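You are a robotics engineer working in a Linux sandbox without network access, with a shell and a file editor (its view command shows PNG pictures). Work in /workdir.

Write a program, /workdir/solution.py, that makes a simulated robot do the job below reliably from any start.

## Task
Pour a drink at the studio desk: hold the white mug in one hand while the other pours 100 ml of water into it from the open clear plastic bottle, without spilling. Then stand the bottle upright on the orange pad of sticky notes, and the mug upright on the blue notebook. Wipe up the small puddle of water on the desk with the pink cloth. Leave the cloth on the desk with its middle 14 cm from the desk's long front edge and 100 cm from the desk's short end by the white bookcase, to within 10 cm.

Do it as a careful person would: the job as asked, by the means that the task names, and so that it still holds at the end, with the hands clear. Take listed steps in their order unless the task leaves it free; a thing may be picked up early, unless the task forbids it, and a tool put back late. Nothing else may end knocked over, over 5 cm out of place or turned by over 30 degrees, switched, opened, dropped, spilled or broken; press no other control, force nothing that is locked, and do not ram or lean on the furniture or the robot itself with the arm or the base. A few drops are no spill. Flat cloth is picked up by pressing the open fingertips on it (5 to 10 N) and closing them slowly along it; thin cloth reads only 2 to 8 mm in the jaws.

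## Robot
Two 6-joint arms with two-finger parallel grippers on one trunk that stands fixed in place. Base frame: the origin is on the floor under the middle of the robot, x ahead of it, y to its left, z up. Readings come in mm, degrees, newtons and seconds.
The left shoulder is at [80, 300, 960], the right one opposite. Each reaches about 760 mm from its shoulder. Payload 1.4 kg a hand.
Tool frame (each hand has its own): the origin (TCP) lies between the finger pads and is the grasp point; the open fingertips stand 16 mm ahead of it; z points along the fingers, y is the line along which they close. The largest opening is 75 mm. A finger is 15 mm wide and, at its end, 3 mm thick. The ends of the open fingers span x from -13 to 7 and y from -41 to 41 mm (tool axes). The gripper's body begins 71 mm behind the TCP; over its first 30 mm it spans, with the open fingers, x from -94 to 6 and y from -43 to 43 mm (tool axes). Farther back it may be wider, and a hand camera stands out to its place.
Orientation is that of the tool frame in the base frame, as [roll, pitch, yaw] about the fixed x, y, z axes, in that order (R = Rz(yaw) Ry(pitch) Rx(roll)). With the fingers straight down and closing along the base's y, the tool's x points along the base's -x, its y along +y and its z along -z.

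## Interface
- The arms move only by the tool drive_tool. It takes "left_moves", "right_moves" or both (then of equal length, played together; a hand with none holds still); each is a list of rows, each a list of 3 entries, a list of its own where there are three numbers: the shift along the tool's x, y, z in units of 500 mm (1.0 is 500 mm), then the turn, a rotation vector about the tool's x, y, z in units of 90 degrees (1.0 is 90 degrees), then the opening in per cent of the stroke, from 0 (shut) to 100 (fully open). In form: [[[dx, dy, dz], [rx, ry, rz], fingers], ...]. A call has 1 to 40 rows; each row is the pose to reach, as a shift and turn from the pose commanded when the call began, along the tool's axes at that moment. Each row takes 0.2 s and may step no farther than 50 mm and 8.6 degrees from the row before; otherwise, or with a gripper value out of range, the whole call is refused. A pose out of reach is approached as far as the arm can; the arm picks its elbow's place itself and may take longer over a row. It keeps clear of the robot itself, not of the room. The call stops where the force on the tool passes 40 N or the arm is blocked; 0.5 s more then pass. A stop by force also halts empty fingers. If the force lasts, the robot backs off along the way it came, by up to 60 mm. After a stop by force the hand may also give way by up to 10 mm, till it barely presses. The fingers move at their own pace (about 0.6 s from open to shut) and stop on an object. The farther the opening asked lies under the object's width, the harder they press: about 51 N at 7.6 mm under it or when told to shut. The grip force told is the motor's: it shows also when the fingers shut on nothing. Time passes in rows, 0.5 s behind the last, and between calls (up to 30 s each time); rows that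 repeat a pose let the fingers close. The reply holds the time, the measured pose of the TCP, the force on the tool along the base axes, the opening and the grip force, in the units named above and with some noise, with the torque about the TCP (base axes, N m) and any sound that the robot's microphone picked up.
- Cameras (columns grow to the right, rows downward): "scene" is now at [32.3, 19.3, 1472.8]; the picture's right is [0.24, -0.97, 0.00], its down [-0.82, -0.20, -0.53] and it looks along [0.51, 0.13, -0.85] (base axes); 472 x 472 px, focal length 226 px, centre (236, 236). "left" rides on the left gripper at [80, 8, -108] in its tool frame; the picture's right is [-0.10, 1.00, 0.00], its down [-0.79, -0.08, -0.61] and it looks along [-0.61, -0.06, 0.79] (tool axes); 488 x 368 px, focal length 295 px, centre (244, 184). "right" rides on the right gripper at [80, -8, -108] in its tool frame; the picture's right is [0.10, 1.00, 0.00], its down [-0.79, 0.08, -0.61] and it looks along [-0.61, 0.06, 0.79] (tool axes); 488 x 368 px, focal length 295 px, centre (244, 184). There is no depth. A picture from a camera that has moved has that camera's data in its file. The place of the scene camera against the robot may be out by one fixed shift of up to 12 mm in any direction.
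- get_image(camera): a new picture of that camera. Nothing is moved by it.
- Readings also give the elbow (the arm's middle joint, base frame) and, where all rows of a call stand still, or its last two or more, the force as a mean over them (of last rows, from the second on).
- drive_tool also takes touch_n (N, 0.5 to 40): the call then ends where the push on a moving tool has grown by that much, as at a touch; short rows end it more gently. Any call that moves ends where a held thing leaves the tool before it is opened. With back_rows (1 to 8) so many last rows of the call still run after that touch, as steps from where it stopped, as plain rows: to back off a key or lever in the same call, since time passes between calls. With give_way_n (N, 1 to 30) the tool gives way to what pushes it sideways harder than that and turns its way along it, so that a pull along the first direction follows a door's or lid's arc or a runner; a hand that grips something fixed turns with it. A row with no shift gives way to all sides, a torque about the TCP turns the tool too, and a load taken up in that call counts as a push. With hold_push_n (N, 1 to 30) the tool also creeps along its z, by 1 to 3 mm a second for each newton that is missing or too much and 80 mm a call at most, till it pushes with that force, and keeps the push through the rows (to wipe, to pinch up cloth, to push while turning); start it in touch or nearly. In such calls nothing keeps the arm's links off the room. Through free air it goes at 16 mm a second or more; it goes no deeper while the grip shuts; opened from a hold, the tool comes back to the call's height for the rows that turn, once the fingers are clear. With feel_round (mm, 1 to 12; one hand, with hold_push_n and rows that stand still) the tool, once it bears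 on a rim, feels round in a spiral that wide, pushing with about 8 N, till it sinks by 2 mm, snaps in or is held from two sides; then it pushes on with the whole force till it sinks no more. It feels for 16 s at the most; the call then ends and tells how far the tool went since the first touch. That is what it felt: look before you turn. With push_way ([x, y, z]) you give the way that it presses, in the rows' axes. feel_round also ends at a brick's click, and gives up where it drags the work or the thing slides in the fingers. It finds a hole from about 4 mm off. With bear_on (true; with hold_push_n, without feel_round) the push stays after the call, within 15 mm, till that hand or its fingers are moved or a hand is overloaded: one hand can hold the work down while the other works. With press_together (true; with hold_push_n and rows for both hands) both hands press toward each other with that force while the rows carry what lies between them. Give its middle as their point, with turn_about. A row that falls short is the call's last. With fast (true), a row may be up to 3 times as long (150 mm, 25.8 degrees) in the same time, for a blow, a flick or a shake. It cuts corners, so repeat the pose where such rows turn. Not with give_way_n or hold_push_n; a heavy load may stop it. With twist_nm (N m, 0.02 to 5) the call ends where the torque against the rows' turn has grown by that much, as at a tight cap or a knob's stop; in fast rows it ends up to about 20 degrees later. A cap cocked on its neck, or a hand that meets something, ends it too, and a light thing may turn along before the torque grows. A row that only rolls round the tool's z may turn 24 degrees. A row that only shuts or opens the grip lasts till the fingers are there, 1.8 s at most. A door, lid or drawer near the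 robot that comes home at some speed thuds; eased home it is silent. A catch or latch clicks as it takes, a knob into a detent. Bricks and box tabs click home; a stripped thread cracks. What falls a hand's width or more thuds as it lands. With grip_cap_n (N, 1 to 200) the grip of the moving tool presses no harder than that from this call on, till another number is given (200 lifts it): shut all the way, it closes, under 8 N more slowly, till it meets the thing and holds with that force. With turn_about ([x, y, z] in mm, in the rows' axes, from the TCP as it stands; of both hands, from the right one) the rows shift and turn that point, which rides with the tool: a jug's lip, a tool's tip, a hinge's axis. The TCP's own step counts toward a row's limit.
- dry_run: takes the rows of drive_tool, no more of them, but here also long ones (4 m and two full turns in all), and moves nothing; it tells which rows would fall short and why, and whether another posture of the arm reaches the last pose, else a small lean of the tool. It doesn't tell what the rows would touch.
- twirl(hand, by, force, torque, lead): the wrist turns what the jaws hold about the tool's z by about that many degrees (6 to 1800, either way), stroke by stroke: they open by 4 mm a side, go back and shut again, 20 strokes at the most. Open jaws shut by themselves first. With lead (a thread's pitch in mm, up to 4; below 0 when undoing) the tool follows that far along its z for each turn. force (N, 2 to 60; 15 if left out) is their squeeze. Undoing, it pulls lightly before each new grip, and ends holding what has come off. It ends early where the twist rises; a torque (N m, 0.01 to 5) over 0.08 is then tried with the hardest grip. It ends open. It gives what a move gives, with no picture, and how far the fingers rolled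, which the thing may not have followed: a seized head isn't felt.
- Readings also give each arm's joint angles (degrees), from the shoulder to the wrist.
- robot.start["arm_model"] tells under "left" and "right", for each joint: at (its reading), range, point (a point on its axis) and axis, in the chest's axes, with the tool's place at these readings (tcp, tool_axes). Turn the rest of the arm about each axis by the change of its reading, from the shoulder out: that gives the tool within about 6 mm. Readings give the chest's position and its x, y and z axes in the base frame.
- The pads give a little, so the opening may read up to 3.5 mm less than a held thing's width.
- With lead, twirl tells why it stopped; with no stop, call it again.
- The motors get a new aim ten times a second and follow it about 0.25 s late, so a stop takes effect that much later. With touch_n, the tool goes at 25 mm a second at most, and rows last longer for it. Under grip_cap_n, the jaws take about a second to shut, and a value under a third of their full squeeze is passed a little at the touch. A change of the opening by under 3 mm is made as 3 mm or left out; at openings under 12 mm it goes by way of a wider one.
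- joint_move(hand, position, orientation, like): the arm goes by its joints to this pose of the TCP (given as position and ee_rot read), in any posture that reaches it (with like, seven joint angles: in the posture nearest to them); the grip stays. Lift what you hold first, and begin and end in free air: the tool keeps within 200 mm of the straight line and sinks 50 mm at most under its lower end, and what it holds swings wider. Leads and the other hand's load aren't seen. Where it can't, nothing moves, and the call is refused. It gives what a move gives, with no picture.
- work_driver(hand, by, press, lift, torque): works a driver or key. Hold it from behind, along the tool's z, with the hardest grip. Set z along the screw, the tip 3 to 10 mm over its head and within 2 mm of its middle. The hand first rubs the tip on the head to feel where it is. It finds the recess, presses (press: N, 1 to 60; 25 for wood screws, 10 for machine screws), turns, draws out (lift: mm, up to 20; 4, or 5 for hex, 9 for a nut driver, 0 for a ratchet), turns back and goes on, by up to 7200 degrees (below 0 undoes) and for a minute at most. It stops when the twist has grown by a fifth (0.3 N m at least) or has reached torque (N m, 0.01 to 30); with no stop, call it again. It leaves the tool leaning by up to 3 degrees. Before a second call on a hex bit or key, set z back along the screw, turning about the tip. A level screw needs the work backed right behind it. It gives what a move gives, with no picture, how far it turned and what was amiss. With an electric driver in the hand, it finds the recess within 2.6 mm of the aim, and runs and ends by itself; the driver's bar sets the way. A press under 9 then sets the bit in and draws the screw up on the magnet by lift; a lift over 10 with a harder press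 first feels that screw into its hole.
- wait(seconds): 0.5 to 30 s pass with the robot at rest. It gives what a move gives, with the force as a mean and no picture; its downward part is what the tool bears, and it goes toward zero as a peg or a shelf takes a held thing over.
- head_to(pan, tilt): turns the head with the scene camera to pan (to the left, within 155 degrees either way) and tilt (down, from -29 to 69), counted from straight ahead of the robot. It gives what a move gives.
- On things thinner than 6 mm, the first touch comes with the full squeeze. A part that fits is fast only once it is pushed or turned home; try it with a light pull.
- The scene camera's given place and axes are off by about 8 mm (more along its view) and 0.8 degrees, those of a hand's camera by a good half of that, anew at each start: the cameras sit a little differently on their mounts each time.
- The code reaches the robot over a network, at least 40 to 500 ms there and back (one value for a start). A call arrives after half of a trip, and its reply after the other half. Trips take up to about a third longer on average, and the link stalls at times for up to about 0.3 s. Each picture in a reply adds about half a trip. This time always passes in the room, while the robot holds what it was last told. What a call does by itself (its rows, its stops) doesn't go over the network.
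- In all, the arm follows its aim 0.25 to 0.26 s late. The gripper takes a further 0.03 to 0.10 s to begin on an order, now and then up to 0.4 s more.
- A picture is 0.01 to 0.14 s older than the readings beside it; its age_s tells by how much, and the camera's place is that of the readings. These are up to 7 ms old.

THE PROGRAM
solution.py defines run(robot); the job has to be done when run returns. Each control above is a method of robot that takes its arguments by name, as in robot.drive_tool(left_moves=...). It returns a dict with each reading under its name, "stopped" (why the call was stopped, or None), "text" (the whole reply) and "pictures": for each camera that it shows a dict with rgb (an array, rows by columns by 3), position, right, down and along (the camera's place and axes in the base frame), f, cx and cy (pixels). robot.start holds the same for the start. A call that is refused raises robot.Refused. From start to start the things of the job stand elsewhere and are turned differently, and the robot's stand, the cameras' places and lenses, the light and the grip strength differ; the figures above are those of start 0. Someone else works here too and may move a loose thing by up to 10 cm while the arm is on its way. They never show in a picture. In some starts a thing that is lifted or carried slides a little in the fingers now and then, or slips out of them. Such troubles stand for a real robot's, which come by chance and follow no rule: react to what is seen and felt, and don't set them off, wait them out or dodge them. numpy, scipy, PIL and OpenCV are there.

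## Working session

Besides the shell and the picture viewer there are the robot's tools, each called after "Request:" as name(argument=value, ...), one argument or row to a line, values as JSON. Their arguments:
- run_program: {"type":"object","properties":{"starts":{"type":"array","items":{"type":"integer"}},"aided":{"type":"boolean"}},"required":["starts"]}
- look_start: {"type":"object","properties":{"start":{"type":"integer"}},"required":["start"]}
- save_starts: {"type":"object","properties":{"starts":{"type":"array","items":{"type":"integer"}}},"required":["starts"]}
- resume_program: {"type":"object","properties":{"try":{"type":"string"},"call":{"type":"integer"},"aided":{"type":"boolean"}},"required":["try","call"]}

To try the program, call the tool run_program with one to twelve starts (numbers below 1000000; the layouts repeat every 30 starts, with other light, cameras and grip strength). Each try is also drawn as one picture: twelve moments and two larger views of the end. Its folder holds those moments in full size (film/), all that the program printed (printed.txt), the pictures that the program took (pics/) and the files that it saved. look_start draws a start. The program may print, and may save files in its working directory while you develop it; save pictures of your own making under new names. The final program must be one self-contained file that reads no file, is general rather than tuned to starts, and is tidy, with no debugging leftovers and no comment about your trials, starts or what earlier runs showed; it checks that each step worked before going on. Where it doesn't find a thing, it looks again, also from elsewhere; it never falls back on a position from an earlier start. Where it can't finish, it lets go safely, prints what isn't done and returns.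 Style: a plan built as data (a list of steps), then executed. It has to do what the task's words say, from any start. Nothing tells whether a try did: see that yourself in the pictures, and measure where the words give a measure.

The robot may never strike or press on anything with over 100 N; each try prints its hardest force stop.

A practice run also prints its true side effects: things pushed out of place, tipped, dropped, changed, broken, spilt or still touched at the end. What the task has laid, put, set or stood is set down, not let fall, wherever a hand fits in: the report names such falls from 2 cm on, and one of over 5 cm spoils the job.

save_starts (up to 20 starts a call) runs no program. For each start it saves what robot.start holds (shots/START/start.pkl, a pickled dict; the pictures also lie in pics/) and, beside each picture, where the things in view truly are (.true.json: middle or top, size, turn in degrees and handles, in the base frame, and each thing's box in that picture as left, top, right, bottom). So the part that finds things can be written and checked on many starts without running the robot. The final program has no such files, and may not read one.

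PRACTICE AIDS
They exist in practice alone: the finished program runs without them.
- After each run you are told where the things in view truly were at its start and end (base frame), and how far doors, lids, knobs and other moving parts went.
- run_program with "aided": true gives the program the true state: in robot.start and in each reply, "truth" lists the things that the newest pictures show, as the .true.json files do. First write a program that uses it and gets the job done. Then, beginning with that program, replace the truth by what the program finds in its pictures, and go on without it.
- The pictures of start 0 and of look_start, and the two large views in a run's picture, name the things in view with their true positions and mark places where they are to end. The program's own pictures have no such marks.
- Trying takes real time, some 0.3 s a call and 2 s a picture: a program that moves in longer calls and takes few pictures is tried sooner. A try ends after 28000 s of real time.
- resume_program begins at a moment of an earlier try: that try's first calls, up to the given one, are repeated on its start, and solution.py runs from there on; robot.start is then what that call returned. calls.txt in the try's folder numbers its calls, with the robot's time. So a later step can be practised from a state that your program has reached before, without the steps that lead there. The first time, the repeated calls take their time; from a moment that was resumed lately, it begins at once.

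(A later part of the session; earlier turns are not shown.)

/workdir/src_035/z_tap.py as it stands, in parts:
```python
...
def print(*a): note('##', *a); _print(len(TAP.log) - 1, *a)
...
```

Request:
run_program(
  starts=[201,202,203,204,205,206,207,208,209,210,211,212],
)

```text
start 201: the program ran to its end; ended at 336 s after 216 calls; force stops 0; side effects: none; picture: runs/044_start201/film.png
truly, at the start (base frame, mm): mug middle [601.0, 166.0, 797.0], turned -56.0 degrees; water bottle middle [738.0, -24.0, 856.0], turned -134.0 degrees; sticky notes middle [626.0, -127.0, 755.0], turned -55.0 degrees; blue notebook middle [390.0, 225.0, 758.0], turned 107.0 degrees; pink microfibre cloth middle [516.0, 664.0, 756.0], its own corners [[428.0, 594.0, 752.0], [438.0, 590.0, 754.0], [440.0, 589.0, 757.0], [434.0, 604.0, 763.0]], 28% lying open; desk side leaf top [785.0, -163.0, 750.0], turned -45.0 degrees; notebook cover middle [390.0, 226.0, 767.0], turned to -0.0 degrees (shut 0.0, open 178.0); ratchet screwdriver middle [295.0, 469.0, 768.0], turned -123.0 degrees; battery charger middle [771.0, 163.0, 765.0], turned -45.0 degrees; knob controller middle [234.0, 689.0, 832.0], turned -46.0 degrees; lid middle [728.0, 64.0, 756.0], turned -45.0 degrees; controller stand middle [242.0, 692.0, 820.0], turned -45.0 degrees; marker pen middle [827.0, 332.0, 759.0], turned 43.0 degrees
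truly, at the end (base frame, mm): mug middle [376.0, 207.0, 815.0], turned -112.0 degrees; water bottle middle [636.0, -125.0, 866.0], turned -140.0 degrees; sticky notes middle [626.0, -127.0, 755.0], turned -55.0 degrees; blue notebook middle [390.0, 225.0, 758.0], turned 107.0 degrees; pink microfibre cloth middle [530.0, 71.0, 768.0], its own corners [[437.0, 38.0, 759.0], [440.0, 38.0, 770.0], [442.0, 34.0, 779.0], [445.0, 44.0, 792.0]], 20% lying open; desk side leaf top [785.0, -163.0, 750.0], turned -45.0 degrees; ratchet screwdriver middle [295.0, 469.0, 768.0], turned -123.0 degrees; bit case lid middle [290.0, 551.0, 763.0], turned to -0.0 degrees (shut 0.0, open 150.0); bit case middle [290.0, 552.0, 756.0], turned -72.0 degrees; notebook cover middle [390.0, 226.0, 767.0], turned to -0.0 degrees (shut 0.0, open 178.0); controller stand middle [242.0, 692.0, 820.0], turned -45.0 degrees; controller cord middle [457.0, 751.0, 778.0]
truly, parts that move: notebook cover turns from 0 (shut) to 178 (open) degrees: -0 at the start, -0 to -0 on the way, -0 at the end; bit case lid turns from 0 (shut) to 150 (open) degrees: -0 at the start, -0 to -0 on the way, -0 at the end; charger switch slides from 0 (shut) to 10 (open) mm: 0 at the start, 0 to 0 on the way, 0 at the end; tape record key slides from 0 (shut) to 4 (open) mm: -0 at the start, -0 to -0 on the way, -0 at the end; tape play key slides from 0 (shut) to 4 (open) mm: -0 at the start, -0 to -0 on the way, -0 at the end; fourteenth encoder knob turns from -140 (shut) to 140 (open) degrees: -0 at the start, -0 to -0 on the way, -0 at the end; tenth encoder knob turns from -140 (shut) to 140 (open) degrees: -0 at the start, -0 to -0 on the way, -0 at the end; thirteenth encoder knob turns from -140 (shut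) to 140 (open) degrees: -0 at the start, -0 to -0 on the way, -0 at the end
pour 100 ml into the mug: the right arm stopped: stopped in row 2 (right hand): the arm was blocked; the commanded pose is now the measured one
Done; the mug holds about 97 ml.

start 202: the program ran to its end; ended at 341 s after 208 calls; force stops 0; side effects: none; picture: runs/044_start202/film.png
truly, at the start (base frame, mm): mug middle [513.0, 112.0, 797.0], turned 114.0 degrees; water bottle middle [720.0, -35.0, 856.0], turned 39.0 degrees; sticky notes middle [754.0, -186.0, 755.0], turned 129.0 degrees; blue notebook middle [343.0, 233.0, 758.0], turned -70.0 degrees; pink microfibre cloth middle [481.0, 629.0, 756.0], its own corners [[393.0, 558.0, 752.0], [403.0, 554.0, 754.0], [404.0, 554.0, 757.0], [399.0, 569.0, 763.0]], 28% lying open; desk side leaf top [750.0, -198.0, 750.0], turned -45.0 degrees; notebook cover middle [343.0, 233.0, 767.0], turned to -0.0 degrees (shut 0.0, open 178.0); ratchet screwdriver middle [259.0, 434.0, 768.0], turned -123.0 degrees; battery charger middle [735.0, 127.0, 765.0], turned -45.0 degrees; charger switch middle [723.0, 83.0, 775.0], slid to 0.0 (shut 0.0, open 10.0); knob controller middle [199.0, 654.0, 832.0], turned -46.0 degrees; marker pen middle [792.0, 297.0, 759.0], turned 43.0 degrees; controller stand middle [207.0, 656.0, 820.0], turned -45.0 degrees; lid middle [693.0, 28.0, 756.0], turned -45.0 degrees
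truly, at the end (base frame, mm): mug middle [331.0, 253.0, 815.0], turned 104.0 degrees; water bottle middle [754.0, -188.0, 866.0], turned 26.0 degrees; sticky notes middle [754.0, -186.0, 755.0], turned 129.0 degrees; blue notebook middle [343.0, 233.0, 758.0], turned -70.0 degrees; pink microfibre cloth middle [460.0, 85.0, 771.0], its own corners [[416.0, 100.0, 751.0], [367.0, 50.0, 751.0], [368.0, 46.0, 752.0], [372.0, 71.0, 755.0]], 18% lying open; desk side leaf top [750.0, -198.0, 750.0], turned -45.0 degrees; ratchet screwdriver middle [259.0, 434.0, 768.0], turned -123.0 degrees; bit case lid middle [255.0, 516.0, 763.0], turned to -0.0 degrees (shut 0.0, open 150.0); bit case middle [255.0, 516.0, 756.0], turned -72.0 degrees; notebook cover middle [343.0, 233.0, 767.0], turned to -0.0 degrees (shut 0.0, open 178.0); spare lead plug middle [399.0, 613.0, 753.0], turned 61.0 degrees; controller stand middle [207.0, 656.0, 820.0], turned -45.0 degrees; controller cord middle [421.0, 715.0, 778.0]
truly, parts that move: notebook cover turns from 0 (shut) to 178 (open) degrees: -0 at the start, -0 to -0 on the way, -0 at the end; charger switch slides from 0 (shut) to 10 (open) mm: 0 at the start, 0 to 0 on the way, 0 at the end; bit case lid turns from 0 (shut) to 150 (open) degrees: -0 at the start, -0 to -0 on the way, -0 at the end; tape record key slides from 0 (shut) to 4 (open) mm: -0 at the start, -0 to -0 on the way, -0 at the end; tape play key slides from 0 (shut) to 4 (open) mm: -0 at the start, -0 to -0 on the way, -0 at the end; sixteenth encoder knob turns from -140 (shut) to 140 (open) degrees: -0 at the start, -0 to -0 on the way, -0 at the end; twelfth encoder knob turns from -140 (shut) to 140 (open) degrees: -0 at the start, -0 to -0 on the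 way, -0 at the end; cassette lid turns from 0 (shut) to 100 (open) degrees: -0 at the start, -0 to -0 on the way, -0 at the end
Done; the mug holds about 101 ml.

start 203: the program ran to its end; ended at 367 s after 205 calls; force stops 0; side effects: none; picture: runs/044_start203/film.png
truly, at the start (base frame, mm): mug middle [461.0, 1.0, 797.0], turned 70.0 degrees; water bottle middle [588.0, -206.0, 856.0], turned -152.0 degrees; sticky notes middle [795.0, -274.0, 755.0], turned -168.0 degrees; blue notebook middle [297.0, 124.0, 758.0], turned -174.0 degrees; pink microfibre cloth middle [481.0, 558.0, 756.0], its own corners [[393.0, 487.0, 752.0], [403.0, 483.0, 754.0], [404.0, 483.0, 757.0], [399.0, 498.0, 763.0]], 28% lying open; desk side leaf top [750.0, -269.0, 750.0], turned -45.0 degrees; ratchet screwdriver middle [259.0, 363.0, 768.0], turned -123.0 degrees; notebook cover middle [297.0, 124.0, 767.0], turned to -0.0 degrees (shut 0.0, open 178.0); bit case lid middle [255.0, 445.0, 763.0], turned to -0.0 degrees (shut 0.0, open 150.0); bit case middle [255.0, 445.0, 756.0], turned -72.0 degrees; knob controller middle [199.0, 583.0, 832.0], turned -46.0 degrees; controller stand middle [207.0, 586.0, 820.0], turned -45.0 degrees; lid middle [693.0, -42.0, 756.0], turned -45.0 degrees; marker pen middle [792.0, 226.0, 759.0], turned 43.0 degrees; battery charger middle [735.0, 57.0, 765.0], turned -45.0 degrees; charger switch middle [723.0, 13.0, 775.0], slid to 0.0 (shut 0.0, open 10.0)
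truly, at the end (base frame, mm): mug middle [306.0, 145.0, 815.0], turned 81.0 degrees; water bottle middle [792.0, -268.0, 866.0], turned -159.0 degrees; sticky notes middle [796.0, -274.0, 755.0], turned -168.0 degrees; blue notebook middle [297.0, 124.0, 758.0], turned -174.0 degrees; pink microfibre cloth middle [514.0, 3.0, 768.0], its own corners [[477.0, 96.0, 751.0], [481.0, 95.0, 755.0], [478.0, 93.0, 756.0], [502.0, 93.0, 762.0]], 18% lying open; desk side leaf top [750.0, -269.0, 750.0], turned -45.0 degrees; controller plug middle [273.0, 561.0, 856.0], turned 44.0 degrees; bit case lid middle [255.0, 445.0, 763.0], turned to -0.0 degrees (shut 0.0, open 150.0); bit case middle [255.0, 445.0, 756.0], turned -72.0 degrees; knob controller middle [199.0, 583.0, 832.0], turned -46.0 degrees; ratchet screwdriver middle [259.0, 363.0, 768.0], turned -123.0 degrees; controller stand middle [207.0, 586.0, 820.0], turned -45.0 degrees; controller cord middle [421.0, 645.0, 778.0]; notebook cover middle [297.0, 124.0, 767.0], turned to -0.0 degrees (shut 0.0, open 178.0)
truly, parts that move: notebook cover turns from 0 (shut) to 178 (open) degrees: -0 at the start, -0 to -0 on the way, -0 at the end; bit case lid turns from 0 (shut) to 150 (open) degrees: -0 at the start, -0 to -0 on the way, -0 at the end; charger switch slides from 0 (shut) to 10 (open) mm: 0 at the start, 0 to 0 on the way, 0 at the end; backslash key slides from 0 (shut) to 1 (open) mm: -0 at the start, -0 to -0 on the way, -0 at the end; delete key slides from 0 (shut) to 1 (open) mm: -0 at the start, -0 to -0 on the way, -0 at the end; enter key slides from 0 (shut) to 1 (open) mm: -0 at the start, -0 to -0 on the way, -0 at the end; fourth encoder knob turns from -140 (shut) to 140 (open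) degrees: -0 at the start, -0 to -0 on the way, -0 at the end; eighth encoder knob turns from -140 (shut) to 140 (open) degrees: -0 at the start, -0 to -0 on the way, -0 at the end
Done; the mug holds about 103 ml.

start 204: the program ran to its end; ended at 353 s after 219 calls; force stops 0; side effects: none; picture: runs/044_start204/film.png
truly, at the start (base frame, mm): mug middle [558.0, 120.0, 797.0], turned 60.0 degrees; water bottle middle [551.0, -50.0, 856.0], turned 9.0 degrees; sticky notes middle [614.0, -163.0, 755.0], turned -176.0 degrees; blue notebook middle [347.0, 232.0, 758.0], turned 80.0 degrees; pink microfibre cloth middle [481.0, 629.0, 756.0], its own corners [[393.0, 558.0, 752.0], [403.0, 554.0, 754.0], [404.0, 554.0, 757.0], [399.0, 569.0, 763.0]], 28% lying open; desk side leaf top [750.0, -198.0, 750.0], turned -45.0 degrees; notebook cover middle [347.0, 233.0, 767.0], turned to -0.0 degrees (shut 0.0, open 178.0); ratchet screwdriver middle [259.0, 434.0, 768.0], turned -123.0 degrees; battery charger middle [735.0, 127.0, 765.0], turned -45.0 degrees; knob controller middle [199.0, 654.0, 832.0], turned -46.0 degrees; marker pen middle [792.0, 297.0, 759.0], turned 43.0 degrees; lid middle [693.0, 28.0, 756.0], turned -45.0 degrees; controller stand middle [207.0, 656.0, 820.0], turned -45.0 degrees
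truly, at the end (base frame, mm): mug middle [358.0, 222.0, 815.0], turned -76.0 degrees; water bottle middle [614.0, -163.0, 866.0], turned -5.0 degrees; sticky notes middle [614.0, -163.0, 755.0], turned -176.0 degrees; blue notebook middle [347.0, 232.0, 758.0], turned 80.0 degrees; pink microfibre cloth middle [484.0, 72.0, 767.0], its own corners [[384.0, 79.0, 751.0], [390.0, 78.0, 758.0], [389.0, 77.0, 762.0], [399.0, 94.0, 774.0]], 19% lying open; desk side leaf top [750.0, -198.0, 750.0], turned -45.0 degrees; ratchet screwdriver middle [259.0, 434.0, 768.0], turned -123.0 degrees; bit case lid middle [255.0, 516.0, 763.0], turned to -0.0 degrees (shut 0.0, open 150.0); bit case middle [255.0, 516.0, 756.0], turned -72.0 degrees; notebook cover middle [347.0, 233.0, 767.0], turned to -0.0 degrees (shut 0.0, open 178.0); spare lead plug middle [399.0, 613.0, 753.0], turned 61.0 degrees; controller cord middle [421.0, 715.0, 778.0]
truly, parts that move: notebook cover turns from 0 (shut) to 178 (open) degrees: -0 at the start, -0 to -0 on the way, -0 at the end; bit case lid turns from 0 (shut) to 150 (open) degrees: -0 at the start, -0 to -0 on the way, -0 at the end; charger switch slides from 0 (shut) to 10 (open) mm: 0 at the start, 0 to 0 on the way, 0 at the end; tape record key slides from 0 (shut) to 4 (open) mm: -0 at the start, -0 to -0 on the way, -0 at the end; tape play key slides from 0 (shut) to 4 (open) mm: -0 at the start, -0 to -0 on the way, -0 at the end; tape rewind key slides from 0 (shut) to 4 (open) mm: -0 at the start, -0 to -0 on the way, -0 at the end; sixteenth encoder knob turns from -140 (shut) to 140 (open) degrees: -0 at the start, -0 to -0 on the way, -0 at the end; fifteenth encoder knob turns from -140 (shut) to 140 (open) degrees: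 -0 at the start, -0 to -0 on the way, -0 at the end
Done; the mug holds about 100 ml.

start 205: the program ran to its end; ended at 387 s after 199 calls; force stops 0; side effects: none; picture: runs/044_start205/film.png
truly, at the start (base frame, mm): mug middle [527.0, 92.0, 797.0], turned 143.0 degrees; water bottle middle [596.0, -131.0, 856.0], turned 160.0 degrees; sticky notes middle [669.0, -216.0, 755.0], turned 76.0 degrees; blue notebook middle [331.0, 167.0, 758.0], turned -18.0 degrees; pink microfibre cloth middle [481.0, 558.0, 756.0], its own corners [[393.0, 487.0, 752.0], [403.0, 483.0, 754.0], [404.0, 483.0, 757.0], [399.0, 498.0, 763.0]], 28% lying open; desk side leaf top [750.0, -269.0, 750.0], turned -45.0 degrees; notebook cover middle [331.0, 167.0, 767.0], turned to -0.0 degrees (shut 0.0, open 178.0); ratchet screwdriver middle [259.0, 363.0, 768.0], turned -123.0 degrees; bit case lid middle [255.0, 445.0, 763.0], turned to -0.0 degrees (shut 0.0, open 150.0); knob controller middle [199.0, 583.0, 832.0], turned -46.0 degrees; controller stand middle [207.0, 586.0, 820.0], turned -45.0 degrees; lid middle [693.0, -42.0, 756.0], turned -45.0 degrees; marker pen middle [792.0, 226.0, 759.0], turned 43.0 degrees; battery charger middle [735.0, 57.0, 765.0], turned -45.0 degrees
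truly, at the end (base frame, mm): mug middle [310.0, 161.0, 815.0], turned -177.0 degrees; water bottle middle [665.0, -215.0, 866.0], turned 148.0 degrees; sticky notes middle [669.0, -216.0, 755.0], turned 76.0 degrees; blue notebook middle [331.0, 167.0, 758.0], turned -18.0 degrees; pink microfibre cloth middle [480.0, 16.0, 768.0], its own corners [[381.0, -14.0, 756.0], [390.0, -21.0, 758.0], [390.0, -20.0, 764.0], [393.0, -2.0, 777.0]], 18% lying open; desk side leaf top [750.0, -269.0, 750.0], turned -45.0 degrees; controller plug middle [273.0, 561.0, 856.0], turned 44.0 degrees; eighth encoder knob middle [226.0, 557.0, 856.0], turned to -0.0 degrees (shut -140.0, open 140.0); bit case lid middle [255.0, 445.0, 763.0], turned to -0.0 degrees (shut 0.0, open 150.0); bit case middle [255.0, 445.0, 756.0], turned -72.0 degrees; knob controller middle [199.0, 583.0, 832.0], turned -46.0 degrees; ratchet screwdriver middle [259.0, 363.0, 768.0], turned -123.0 degrees; spare lead plug middle [399.0, 542.0, 753.0], turned 61.0 degrees; controller stand middle [207.0, 586.0, 820.0], turned -45.0 degrees; controller cord middle [421.0, 645.0, 778.0]; notebook cover middle [331.0, 167.0, 767.0], turned to -0.0 degrees (shut 0.0, open 178.0)
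truly, parts that move: notebook cover turns from 0 (shut) to 178 (open) degrees: -0 at the start, -0 to -0 on the way, -0 at the end; bit case lid turns from 0 (shut) to 150 (open) degrees: -0 at the start, -0 to -0 on the way, -0 at the end; backslash key slides from 0 (shut) to 1 (open) mm: -0 at the start, -0 to -0 on the way, -0 at the end; delete key slides from 0 (shut) to 1 (open) mm: -0 at the start, -0 to -0 on the way, -0 at the end; right key slides from 0 (shut) to 1 (open) mm: -0 at the start, -0 to -0 on the way, -0 at the end; enter key slides from 0 (shut) to 1 (open) mm: -0 at the start, -0 to -0 on the way, -0 at the end; charger switch slides from 0 (shut) to 10 (open) mm: 0 at the start, 0 to 0 on the way, 0 at the end; fourth encoder knob turns from -140 (shut) to 140 (open) degrees: -0 at the start, -0 to -0 on the way, -0 at the end
Done; the mug holds about 99 ml.

start 206: the program ran to its end; ended at 351 s after 217 calls; force stops 0; side effects: none; picture: runs/044_start206/film.png
truly, at the start (base frame, mm): mug middle [376.0, 82.0, 797.0], turned 53.0 degrees; water bottle middle [598.0, 77.0, 856.0], turned -148.0 degrees; sticky notes middle [695.0, -98.0, 755.0], turned 146.0 degrees; blue notebook middle [303.0, 234.0, 758.0], turned -42.0 degrees; pink microfibre cloth middle [481.0, 629.0, 756.0], its own corners [[393.0, 558.0, 752.0], [403.0, 554.0, 754.0], [404.0, 554.0, 757.0], [399.0, 569.0, 763.0]], 28% lying open; desk side leaf top [750.0, -198.0, 750.0], turned -45.0 degrees; notebook cover middle [303.0, 234.0, 767.0], turned to -0.0 degrees (shut 0.0, open 178.0); ratchet screwdriver middle [259.0, 434.0, 768.0], turned -123.0 degrees; knob controller middle [199.0, 654.0, 832.0], turned -46.0 degrees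; battery charger middle [735.0, 127.0, 765.0], turned -45.0 degrees; charger switch middle [723.0, 83.0, 775.0], slid to 0.0 (shut 0.0, open 10.0); controller stand middle [207.0, 656.0, 820.0], turned -45.0 degrees; marker pen middle [792.0, 297.0, 759.0], turned 43.0 degrees; lid middle [693.0, 28.0, 756.0], turned -45.0 degrees
truly, at the end (base frame, mm): mug middle [305.0, 247.0, 815.0], turned 94.0 degrees; water bottle middle [697.0, -95.0, 866.0], turned -166.0 degrees; sticky notes middle [695.0, -98.0, 755.0], turned 146.0 degrees; blue notebook middle [303.0, 234.0, 758.0], turned -42.0 degrees; pink microfibre cloth middle [461.0, 79.0, 767.0], its own corners [[361.0, 94.0, 751.0], [367.0, 86.0, 759.0], [367.0, 82.0, 762.0], [373.0, 100.0, 771.0]], 17% lying open; desk side leaf top [750.0, -198.0, 750.0], turned -45.0 degrees; ratchet screwdriver middle [259.0, 434.0, 768.0], turned -123.0 degrees; bit case lid middle [255.0, 516.0, 763.0], turned to -0.0 degrees (shut 0.0, open 150.0); bit case middle [255.0, 516.0, 756.0], turned -72.0 degrees; notebook cover middle [303.0, 234.0, 767.0], turned to -0.0 degrees (shut 0.0, open 178.0); spare lead plug middle [399.0, 613.0, 753.0], turned 61.0 degrees; controller cord middle [421.0, 715.0, 778.0]
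truly, parts that move: notebook cover turns from 0 (shut) to 178 (open) degrees: -0 at the start, -0 to -0 on the way, -0 at the end; charger switch slides from 0 (shut) to 10 (open) mm: 0 at the start, 0 to 0 on the way, 0 at the end; bit case lid turns from 0 (shut) to 150 (open) degrees: -0 at the start, -0 to -0 on the way, -0 at the end; fourth encoder knob turns from -140 (shut) to 140 (open) degrees: -0 at the start, -0 to -0 on the way, -0 at the end; eighth encoder knob turns from -140 (shut) to 140 (open) degrees: -0 at the start, -0 to -0 on the way, -0 at the end; third encoder knob turns from -140 (shut) to 140 (open) degrees: -0 at the start, -0 to -0 on the way, -0 at the end; send button slides from 0 (shut) to 2 (open) mm: -0 at the start, -0 to -0 on the way, -0 at the end; sixteenth encoder knob turns from -140 (shut) to 140 (open) degrees: -0 at the start, -0 to -0 on the way, -0 at the end
pour 100 ml into the mug: the mug is no longer where it was
Done; the mug holds about 99 ml.

start 207: the program ran to its end; ended at 413 s after 247 calls; force stops 0; side effects: none; picture: runs/044_start207/film.png
truly, at the start (base frame, mm): mug middle [507.0, 51.0, 797.0], turned -180.0 degrees; water bottle middle [605.0, -89.0, 856.0], turned 120.0 degrees; sticky notes middle [721.0, -126.0, 755.0], turned 91.0 degrees; blue notebook middle [387.0, 230.0, 758.0], turned 42.0 degrees; pink microfibre cloth middle [516.0, 594.0, 756.0], its own corners [[428.0, 523.0, 752.0], [438.0, 519.0, 754.0], [440.0, 519.0, 757.0], [434.0, 533.0, 763.0]], 28% lying open; desk side leaf top [785.0, -233.0, 750.0], turned -45.0 degrees; notebook cover middle [387.0, 231.0, 767.0], turned to -0.0 degrees (shut 0.0, open 178.0); ratchet screwdriver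 middle [295.0, 398.0, 768.0], turned -123.0 degrees; bit case lid middle [290.0, 481.0, 763.0], turned to -0.0 degrees (shut 0.0, open 150.0); knob controller middle [234.0, 618.0, 832.0], turned -46.0 degrees; controller stand middle [242.0, 621.0, 820.0], turned -45.0 degrees; battery charger middle [771.0, 92.0, 765.0], turned -45.0 degrees
truly, at the end (base frame, mm): mug middle [369.0, 226.0, 815.0], turned -169.0 degrees; water bottle middle [719.0, -129.0, 866.0], turned 114.0 degrees; sticky notes middle [721.0, -126.0, 755.0], turned 91.0 degrees; blue notebook middle [387.0, 230.0, 758.0], turned 42.0 degrees; pink microfibre cloth middle [494.0, 33.0, 765.0], its own corners [[391.0, 37.0, 751.0], [396.0, 33.0, 754.0], [397.0, 28.0, 755.0], [401.0, 43.0, 762.0]], 21% lying open; desk side leaf top [785.0, -233.0, 750.0], turned -45.0 degrees; controller plug middle [308.0, 596.0, 856.0], turned 44.0 degrees; bit case lid middle [290.0, 481.0, 763.0], turned to -0.0 degrees (shut 0.0, open 150.0); ratchet screwdriver middle [295.0, 398.0, 768.0], turned -123.0 degrees; bit case middle [290.0, 481.0, 756.0], turned -72.0 degrees; knob controller middle [234.0, 618.0, 832.0], turned -46.0 degrees; controller stand middle [242.0, 621.0, 820.0], turned -45.0 degrees; notebook cover middle [387.0, 231.0, 767.0], turned to -0.0 degrees (shut 0.0, open 178.0); controller cord middle [457.0, 680.0, 778.0]
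truly, parts that move: notebook cover turns from 0 (shut) to 178 (open) degrees: -0 at the start, -0 to -0 on the way, -0 at the end; bit case lid turns from 0 (shut) to 150 (open) degrees: -0 at the start, -0 to -0 on the way, -0 at the end; delete key slides from 0 (shut) to 1 (open) mm: -0 at the start, -0 to -0 on the way, -0 at the end; enter key slides from 0 (shut) to 1 (open) mm: -0 at the start, -0 to -0 on the way, -0 at the end; second shift key slides from 0 (shut) to 1 (open) mm: -0 at the start, -0 to -0 on the way, -0 at the end; charger switch slides from 0 (shut) to 10 (open) mm: 0 at the start, 0 to 0 on the way, 0 at the end; fourth encoder knob turns from -140 (shut) to 140 (open) degrees: -0 at the start, -0 to -0 on the way, -0 at the end; eighth encoder knob turns from -140 (shut) to 140 (open) degrees: -0 at the start, -0 to -0 on the way, -0 at the end
Done; the mug holds about 103 ml.

start 208: the program ran to its end; ended at 428 s after 250 calls; force stops 0; side effects: none; picture: runs/044_start208/film.png
truly, at the start (base frame, mm): mug middle [490.0, 37.0, 797.0], turned 11.0 degrees; water bottle middle [574.0, -161.0, 856.0], turned 172.0 degrees; sticky notes middle [677.0, -246.0, 755.0], turned -118.0 degrees; blue notebook middle [335.0, 187.0, 758.0], turned -80.0 degrees; pink microfibre cloth middle [481.0, 558.0, 756.0], its own corners [[393.0, 487.0, 752.0], [403.0, 483.0, 754.0], [404.0, 483.0, 757.0], [399.0, 498.0, 763.0]], 28% lying open; desk side leaf top [750.0, -269.0, 750.0], turned -45.0 degrees; notebook cover middle [335.0, 187.0, 767.0], turned to -0.0 degrees (shut 0.0, open 178.0); ratchet screwdriver middle [259.0, 363.0, 768.0], turned -123.0 degrees; bit case lid middle [255.0, 445.0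, 763.0], turned to -0.0 degrees (shut 0.0, open 150.0); knob controller middle [199.0, 583.0, 832.0], turned -46.0 degrees; controller stand middle [207.0, 586.0, 820.0], turned -45.0 degrees; lid middle [693.0, -42.0, 756.0], turned -45.0 degrees; marker pen middle [792.0, 226.0, 759.0], turned 43.0 degrees; battery charger middle [735.0, 57.0, 765.0], turned -45.0 degrees; charger switch middle [723.0, 13.0, 775.0], slid to 0.0 (shut 0.0, open 10.0)
truly, at the end (base frame, mm): mug middle [334.0, 170.0, 815.0], turned -95.0 degrees; water bottle middle [674.0, -245.0, 866.0], turned 167.0 degrees; sticky notes middle [677.0, -246.0, 755.0], turned -118.0 degrees; blue notebook middle [335.0, 187.0, 758.0], turned -80.0 degrees; pink microfibre cloth middle [471.0, 13.0, 765.0], its own corners [[366.0, -4.0, 753.0], [379.0, -24.0, 754.0], [379.0, -30.0, 753.0], [382.0, -37.0, 777.0]], 19% lying open; desk side leaf top [750.0, -269.0, 750.0], turned -45.0 degrees; controller plug middle [273.0, 561.0, 856.0], turned 44.0 degrees; bit case lid middle [255.0, 445.0, 763.0], turned to -0.0 degrees (shut 0.0, open 150.0); bit case middle [255.0, 445.0, 756.0], turned -72.0 degrees; knob controller middle [199.0, 583.0, 832.0], turned -46.0 degrees; ratchet screwdriver middle [259.0, 363.0, 768.0], turned -123.0 degrees; controller stand middle [207.0, 586.0, 820.0], turned -45.0 degrees; controller cord middle [421.0, 645.0, 778.0]; notebook cover middle [335.0, 187.0, 767.0], turned to -0.0 degrees (shut 0.0, open 178.0)
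truly, parts that move: notebook cover turns from 0 (shut) to 178 (open) degrees: -0 at the start, -0 to -0 on the way, -0 at the end; bit case lid turns from 0 (shut) to 150 (open) degrees: -0 at the start, -0 to -0 on the way, -0 at the end; charger switch slides from 0 (shut) to 10 (open) mm: 0 at the start, 0 to 0 on the way, 0 at the end; backslash key slides from 0 (shut) to 1 (open) mm: -0 at the start, -0 to -0 on the way, -0 at the end; delete key slides from 0 (shut) to 1 (open) mm: -0 at the start, -0 to -0 on the way, -0 at the end; enter key slides from 0 (shut) to 1 (open) mm: -0 at the start, -0 to -0 on the way, -0 at the end; second shift key slides from 0 (shut) to 1 (open) mm: -0 at the start, -0 to -0 on the way, -0 at the end; fourth encoder knob turns from -140 (shut) to 140 (open) degrees: -0 at the start, -0 to -0 on the way, -0 at the end
pour 100 ml into the mug: the mug is no longer where it was
Done; the mug holds about 100 ml.

start 209: the program ran to its end; ended at 372 s after 235 calls; force stops 0; side effects: none; picture: runs/044_start209/film.png
truly, at the start (base frame, mm): mug middle [517.0, 69.0, 797.0], turned 3.0 degrees; water bottle middle [581.0, -98.0, 856.0], turned 133.0 degrees; sticky notes middle [705.0, -121.0, 755.0], turned -11.0 degrees; blue notebook middle [312.0, 219.0, 758.0], turned -116.0 degrees; pink microfibre cloth middle [481.0, 629.0, 756.0], its own corners [[393.0, 558.0, 752.0], [403.0, 554.0, 754.0], [404.0, 554.0, 757.0], [399.0, 569.0, 763.0]], 28% lying open; desk side leaf top [750.0, -198.0, 750.0], turned -45.0 degrees; notebook cover middle [312.0, 218.0, 767.0], turned to -0.0 degrees (shut 0.0, open 178.0); ratchet screwdriver middle [259.0, 434.0, 768.0], turned -123.0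 degrees; battery charger middle [735.0, 127.0, 765.0], turned -45.0 degrees; knob controller middle [199.0, 654.0, 832.0], turned -46.0 degrees; controller stand middle [207.0, 656.0, 820.0], turned -45.0 degrees; marker pen middle [792.0, 297.0, 759.0], turned 43.0 degrees; lid middle [693.0, 28.0, 756.0], turned -45.0 degrees
truly, at the end (base frame, mm): mug middle [312.0, 204.0, 815.0], turned -89.0 degrees; water bottle middle [699.0, -124.0, 866.0], turned 127.0 degrees; sticky notes middle [705.0, -121.0, 755.0], turned -11.0 degrees; blue notebook middle [312.0, 219.0, 758.0], turned -116.0 degrees; pink microfibre cloth middle [480.0, 89.0, 766.0], its own corners [[408.0, 14.0, 763.0], [422.0, 8.0, 764.0], [422.0, 6.0, 769.0], [412.0, 26.0, 784.0]], 18% lying open; desk side leaf top [750.0, -198.0, 750.0], turned -45.0 degrees; ratchet screwdriver middle [259.0, 434.0, 768.0], turned -123.0 degrees; bit case lid middle [255.0, 516.0, 763.0], turned to -0.0 degrees (shut 0.0, open 150.0); bit case middle [255.0, 516.0, 756.0], turned -72.0 degrees; knob controller middle [199.0, 654.0, 832.0], turned -46.0 degrees; notebook cover middle [312.0, 218.0, 767.0], turned to -0.0 degrees (shut 0.0, open 178.0); controller cord middle [421.0, 715.0, 778.0]
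truly, parts that move: notebook cover turns from 0 (shut) to 178 (open) degrees: -0 at the start, -0 to -0 on the way, -0 at the end; bit case lid turns from 0 (shut) to 150 (open) degrees: -0 at the start, -0 to -0 on the way, -0 at the end; charger switch slides from 0 (shut) to 10 (open) mm: 0 at the start, 0 to 0 on the way, 0 at the end; tape record key slides from 0 (shut) to 4 (open) mm: -0 at the start, -0 to -0 on the way, -0 at the end; tape play key slides from 0 (shut) to 4 (open) mm: -0 at the start, -0 to -0 on the way, -0 at the end; tape rewind key slides from 0 (shut) to 4 (open) mm: -0 at the start, -0 to -0 on the way, -0 at the end; tape stop key slides from 0 (shut) to 4 (open) mm: -0 at the start, -0 to -0 on the way, -0 at the end; sixteenth encoder knob turns from -140 (shut) to 140 (open) degrees: -0 at the start, -0 to -0 on the way, -0 at the end
pour 100 ml into the mug: the mug is no longer where it was
Done; the mug holds about 97 ml.

start 210: the program ran to its end; ended at 368 s after 217 calls; force stops 0; side effects: none; picture: runs/044_start210/film.png
truly, at the start (base frame, mm): mug middle [552.0, 83.0, 797.0], turned -36.0 degrees; water bottle middle [556.0, -87.0, 856.0], turned -129.0 degrees; sticky notes middle [677.0, -265.0, 755.0], turned -46.0 degrees; blue notebook middle [321.0, 206.0, 758.0], turned 178.0 degrees; pink microfibre cloth middle [481.0, 629.0, 756.0], its own corners [[393.0, 558.0, 752.0], [403.0, 554.0, 754.0], [404.0, 554.0, 757.0], [399.0, 569.0, 763.0]], 28% lying open; desk side leaf top [750.0, -198.0, 750.0], turned -45.0 degrees; notebook cover middle [321.0, 206.0, 767.0], turned to -0.0 degrees (shut 0.0, open 178.0); ratchet screwdriver middle [259.0, 434.0, 768.0], turned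 -123.0 degrees; bit case lid middle [255.0, 516.0, 763.0], turned to -0.0 degrees (shut 0.0, open 150.0); fifteenth encoder knob middle [177.0, 615.0, 828.0], turned to -0.0 degrees (shut -140.0, open 140.0); third encoder knob middle [225.0, 662.0, 870.0], turned to -0.0 degrees (shut -140.0, open 140.0); battery charger middle [735.0, 127.0, 765.0], turned -45.0 degrees; knob controller middle [199.0, 654.0, 832.0], turned -46.0 degrees; tenth encoder knob middle [175.0, 649.0, 842.0], turned to -0.0 degrees (shut -140.0, open 140.0); marker pen middle [792.0, 297.0, 759.0], turned 43.0 degrees; controller stand middle [207.0, 656.0, 820.0], turned -45.0 degrees
truly, at the end (base frame, mm): mug middle [311.0, 197.0, 815.0], turned -113.0 degrees; water bottle middle [676.0, -268.0, 866.0], turned -149.0 degrees; sticky notes middle [677.0, -265.0, 755.0], turned -46.0 degrees; blue notebook middle [321.0, 206.0, 758.0], turned 179.0 degrees; pink microfibre cloth middle [495.0, 71.0, 769.0], its own corners [[445.0, 74.0, 751.0], [399.0, 45.0, 751.0], [400.0, 37.0, 752.0], [403.0, 61.0, 758.0]], 18% lying open; desk side leaf top [750.0, -198.0, 750.0], turned -45.0 degrees; ratchet screwdriver middle [259.0, 434.0, 768.0], turned -123.0 degrees; bit case lid middle [255.0, 516.0, 763.0], turned to -0.0 degrees (shut 0.0, open 150.0); bit case middle [255.0, 516.0, 756.0], turned -72.0 degrees; spare lead plug middle [399.0, 613.0, 753.0], turned 61.0 degrees; notebook cover middle [321.0, 206.0, 767.0], turned to -0.0 degrees (shut 0.0, open 178.0); controller stand middle [207.0, 656.0, 820.0], turned -45.0 degrees; controller cord middle [421.0, 715.0, 778.0]
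truly, parts that move: notebook cover turns from 0 (shut) to 178 (open) degrees: -0 at the start, -0 to -0 on the way, -0 at the end; bit case lid turns from 0 (shut) to 150 (open) degrees: -0 at the start, -0 to -0 on the way, -0 at the end; fifteenth encoder knob turns from -140 (shut) to 140 (open) degrees: -0 at the start, -0 to -0 on the way, -0 at the end; third encoder knob turns from -140 (shut) to 140 (open) degrees: -0 at the start, -0 to -0 on the way, -0 at the end; tenth encoder knob turns from -140 (shut) to 140 (open) degrees: -0 at the start, -0 to -0 on the way, -0 at the end; second encoder knob turns from -140 (shut) to 140 (open) degrees: -0 at the start, -0 to -0 on the way, -0 at the end; sixth encoder knob turns from -140 (shut) to 140 (open) degrees: -0 at the start, -0 to -0 on the way, -0 at the end; first encoder knob turns from -140 (shut) to 140 (open) degrees: -0 at the start, -0 to -0 on the way, -0 at the end
Done; the mug holds about 102 ml.

start 211: the program ran to its end; ended at 348 s after 224 calls; force stops 0; side effects: none; picture: runs/044_start211/film.png
truly, at the start (base frame, mm): mug middle [532.0, 83.0, 797.0], turned 24.0 degrees; water bottle middle [683.0, -14.0, 856.0], turned 33.0 degrees; sticky notes middle [622.0, -123.0, 755.0], turned -169.0 degrees; blue notebook middle [358.0, 215.0, 758.0], turned -28.0 degrees; pink microfibre cloth middle [516.0, 664.0, 756.0], its own corners [[428.0, 594.0, 752.0], [438.0, 590.0, 754.0], [440.0, 589.0, 757.0], [434.0, 604.0, 763.0]], 28% lying open; desk side leaf top [785.0, -163.0, 750.0], turned -45.0 degrees; notebook cover middle [358.0, 215.0, 767.0], turned to -0.0 degrees (shut 0.0, open 178.0); ratchet screwdriver middle [295.0, 469.0, 768.0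], turned -123.0 degrees; battery charger middle [771.0, 163.0, 765.0], turned -45.0 degrees; knob controller middle [234.0, 689.0, 832.0], turned -46.0 degrees; lid middle [728.0, 64.0, 756.0], turned -45.0 degrees; controller stand middle [242.0, 692.0, 820.0], turned -45.0 degrees
truly, at the end (base frame, mm): mug middle [364.0, 204.0, 815.0], turned -91.0 degrees; water bottle middle [627.0, -124.0, 866.0], turned 26.0 degrees; sticky notes middle [622.0, -123.0, 755.0], turned -169.0 degrees; blue notebook middle [358.0, 215.0, 758.0], turned -28.0 degrees; pink microfibre cloth middle [516.0, 102.0, 767.0], its own corners [[441.0, 50.0, 754.0], [435.0, 60.0, 760.0], [438.0, 49.0, 771.0], [437.0, 62.0, 782.0]], 18% lying open; desk side leaf top [785.0, -163.0, 750.0], turned -45.0 degrees; ratchet screwdriver middle [295.0, 469.0, 768.0], turned -123.0 degrees; bit case lid middle [290.0, 551.0, 763.0], turned to -0.0 degrees (shut 0.0, open 150.0); bit case middle [290.0, 552.0, 756.0], turned -72.0 degrees; notebook cover middle [358.0, 215.0, 767.0], turned to -0.0 degrees (shut 0.0, open 178.0); controller cord middle [457.0, 751.0, 778.0]
truly, parts that move: notebook cover turns from 0 (shut) to 178 (open) degrees: -0 at the start, -0 to -0 on the way, -0 at the end; bit case lid turns from 0 (shut) to 150 (open) degrees: -0 at the start, -0 to -0 on the way, -0 at the end; send button slides from 0 (shut) to 2 (open) mm: -0 at the start, -0 to -0 on the way, -0 at the end; charger switch slides from 0 (shut) to 10 (open) mm: 0 at the start, 0 to 0 on the way, 0 at the end; tape record key slides from 0 (shut) to 4 (open) mm: -0 at the start, -0 to -0 on the way, -0 at the end; cassette lid turns from 0 (shut) to 100 (open) degrees: -0 at the start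, -0 to -0 on the way, -0 at the end; tape play key slides from 0 (shut) to 4 (open) mm: -0 at the start, -0 to -0 on the way, -0 at the end; tape rewind key slides from 0 (shut) to 4 (open) mm: -0 at the start, -0 to -0 on the way, -0 at the end
Done; the mug holds about 100 ml.

start 212: the program ran to its end; ended at 348 s after 235 calls; force stops 0; side effects: none; picture: runs/044_start212/film.png
truly, at the start (base frame, mm): mug middle [477.0, 20.0, 797.0], turned -177.0 degrees; water bottle middle [633.0, -22.0, 856.0], turned 103.0 degrees; sticky notes middle [808.0, -196.0, 755.0], turned -164.0 degrees; blue notebook middle [331.0, 247.0, 758.0], turned 67.0 degrees; pink microfibre cloth middle [516.0, 664.0, 756.0], its own corners [[428.0, 594.0, 752.0], [438.0, 590.0, 754.0], [440.0, 589.0, 757.0], [434.0, 604.0, 763.0]], 28% lying open; desk side leaf top [785.0, -163.0, 750.0], turned -45.0 degrees; notebook cover middle [331.0, 247.0, 767.0], turned to -0.0 degrees (shut 0.0, open 178.0); ratchet screwdriver middle [295.0, 469.0, 768.0], turned -123.0 degrees; battery charger middle [771.0, 163.0, 765.0], turned -45.0 degrees; knob controller middle [234.0, 689.0, 832.0], turned -46.0 degrees; lid middle [728.0, 64.0, 756.0], turned -45.0 degrees; controller stand middle [242.0, 692.0, 820.0], turned -45.0 degrees
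truly, at the end (base frame, mm): mug middle [312.0, 247.0, 815.0], turned -174.0 degrees; water bottle middle [804.0, -196.0, 866.0], turned 85.0 degrees; sticky notes middle [808.0, -196.0, 755.0], turned -164.0 degrees; blue notebook middle [331.0, 247.0, 758.0], turned 67.0 degrees; pink microfibre cloth middle [501.0, 96.0, 766.0], its own corners [[413.0, 127.0, 751.0], [413.0, 87.0, 751.0], [411.0, 80.0, 760.0], [415.0, 93.0, 773.0]], 20% lying open; desk side leaf top [785.0, -163.0, 750.0], turned -45.0 degrees; ratchet screwdriver middle [295.0, 469.0, 768.0], turned -123.0 degrees; bit case lid middle [290.0, 551.0, 763.0], turned to -0.0 degrees (shut 0.0, open 150.0); bit case middle [290.0, 552.0, 756.0], turned -72.0 degrees; notebook cover middle [331.0, 247.0, 767.0], turned to -0.0 degrees (shut 0.0, open 178.0); controller stand middle [242.0, 692.0, 820.0], turned -45.0 degrees; controller cord middle [457.0, 751.0, 778.0]
truly, parts that move: notebook cover turns from 0 (shut) to 178 (open) degrees: -0 at the start, -0 to -0 on the way, -0 at the end; bit case lid turns from 0 (shut) to 150 (open) degrees: -0 at the start, -0 to -0 on the way, -0 at the end; sixteenth encoder knob turns from -140 (shut) to 140 (open) degrees: -0 at the start, -0 to -0 on the way, -0 at the end; send button slides from 0 (shut) to 2 (open) mm: -0 at the start, -0 to -0 on the way, -0 at the end; charger switch slides from 0 (shut) to 10 (open) mm: 0 at the start, 0 to 0 on the way, 0 at the end; tape record key slides from 0 (shut) to 4 (open) mm: -0 at the start, -0 to -0 on the way, -0 at the end; cassette lid turns from 0 (shut) to 100 (open) degrees: -0 at the start, -0 to -0 on the way, -0 at the end; twelfth encoder knob turns from -140 (shut) to 140 (open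) degrees: -0 at the start, -0 to -0 on the way, -0 at the end
Done; the mug holds about 101 ml.
```

```bash
cd /workdir && cmp solution.py dev/final_044.py; python3 dev/wiped.py 044; python3 - <<'E'
import numpy as np
R={201:((376,207),(390,225),(636,-125),(626,-127),(530,71),(785,-163)),
202:((331,253),(343,233),(754,-188),(754,-186),(460,85),(750,-198)),
203:((306,145),(297,124),(792,-268),(796,-274),(514,3),(750,-269)),
204:((358,222),(347,232),(614,-163),(614,-163),(484,72),(750,-198)),
205:((310,161),(331,167),(665,-215),(669,-216),(480,16),(750,-269)),
206:((305,247),(303,234),(697,-95),(695,-98),(461,79),(750,-198)),
207:((369,226),(387,230),(719,-129),(721,-126),(494,33),(785,-233)),
208:((334,170),(335,187),(674,-245),(677,-246),(471,13),(750,-269)),
209:((312,204),(312,219),(699,-124),(705,-121),(480,89),(750,-198)),
210:((311,197),(321,206),(676,-268),(677,-265),(495,71),(750,-198)),
211:((364,204),(358,215),(627,-124),(622,-123),(516,102),(785,-163)),
212:((312,247),(331,247),(804,-196),(808,-196),(501,96),(785,-163))}
for k,v in R.items():
    a=np.array(v,float)
    print(k,'mug-nb %.0f  bottle-pad %.0f  cloth-goal %.0f'%(np.linalg.norm(a[0]-a[1]),np.linalg.norm(a[2]-a[3]),np.linalg.norm(a[4]-a[5]-[-283,283])))
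E
grep -vE '^[0-9]+ [0-9.]+ s (drive_tool|get_image|wait)$' runs/044_start201/calls.txt | head; ls runs/044_start201/pics | grep png | sed 's/.png//' | head -60 | tr '\n' ' '
```

```text
runs/044_start201 [523. 446. 750.] before 0.62 after 0.22
runs/044_start202 [483. 390. 750.] before 0.68 after 0.17
runs/044_start203 [483. 302. 750.] before 0.66 after 0.13
runs/044_start204 [483. 374. 750.] before 0.69 after 0.11
runs/044_start205 [491. 326. 750.] before 0.66 after 0.18
runs/044_start206 [483. 366. 750.] before 0.69 after 0.20
runs/044_start207 [523. 350. 750.] before 0.65 after 0.15
runs/044_start208 [475. 326. 750.] before 0.65 after 0.18
runs/044_start209 [467. 382. 750.] before 0.61 after 0.12
runs/044_start210 [475. 366. 750.] before 0.64 after 0.18
runs/044_start211 [515. 414. 750.] before 0.69 after 0.22
runs/044_start212 [515. 414. 750.] before 0.60 after 0.24
201 mug-nb 23  bottle-pad 10  cloth-goal 56
202 mug-nb 23  bottle-pad 2  cloth-goal 7
203 mug-nb 23  bottle-pad 7  cloth-goal 48
204 mug-nb 15  bottle-pad 0  cloth-goal 21
205 mug-nb 22  bottle-pad 4  cloth-goal 13
206 mug-nb 13  bottle-pad 4  cloth-goal 8
207 mug-nb 18  bottle-pad 4  cloth-goal 19
208 mug-nb 17  bottle-pad 3  cloth-goal 4
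209 mug-nb 15  bottle-pad 7  cloth-goal 14
210 mug-nb 13  bottle-pad 3  cloth-goal 31
211 mug-nb 13  bottle-pad 5  cloth-goal 23
212 mug-nb 19  bottle-pad 4  cloth-goal 24
3 6.6 s head_to
000_left 000_right 000_scene 005_scene 006_right 009_right 011_right 014_right 017_left 019_left 022_left 024_left 027_left 033_left 038_left 040_left 043_left 045_left 048_left 050_right 053_right 055_right 060_right 062_right 065_right 072_right 077_left 082_left 085_left 091_left 095_left 098_left 101_left 105_left 108_left 111_left 115_left 118_left 121_left 124_left 128_left 131_left 134_left 138_left 141_left 144_left 147_left 151_left 154_left 157_left 160_left 164_left 167_left 171_scene 173_left 174_left 176_left 177_right 181_right 182_scene 
```

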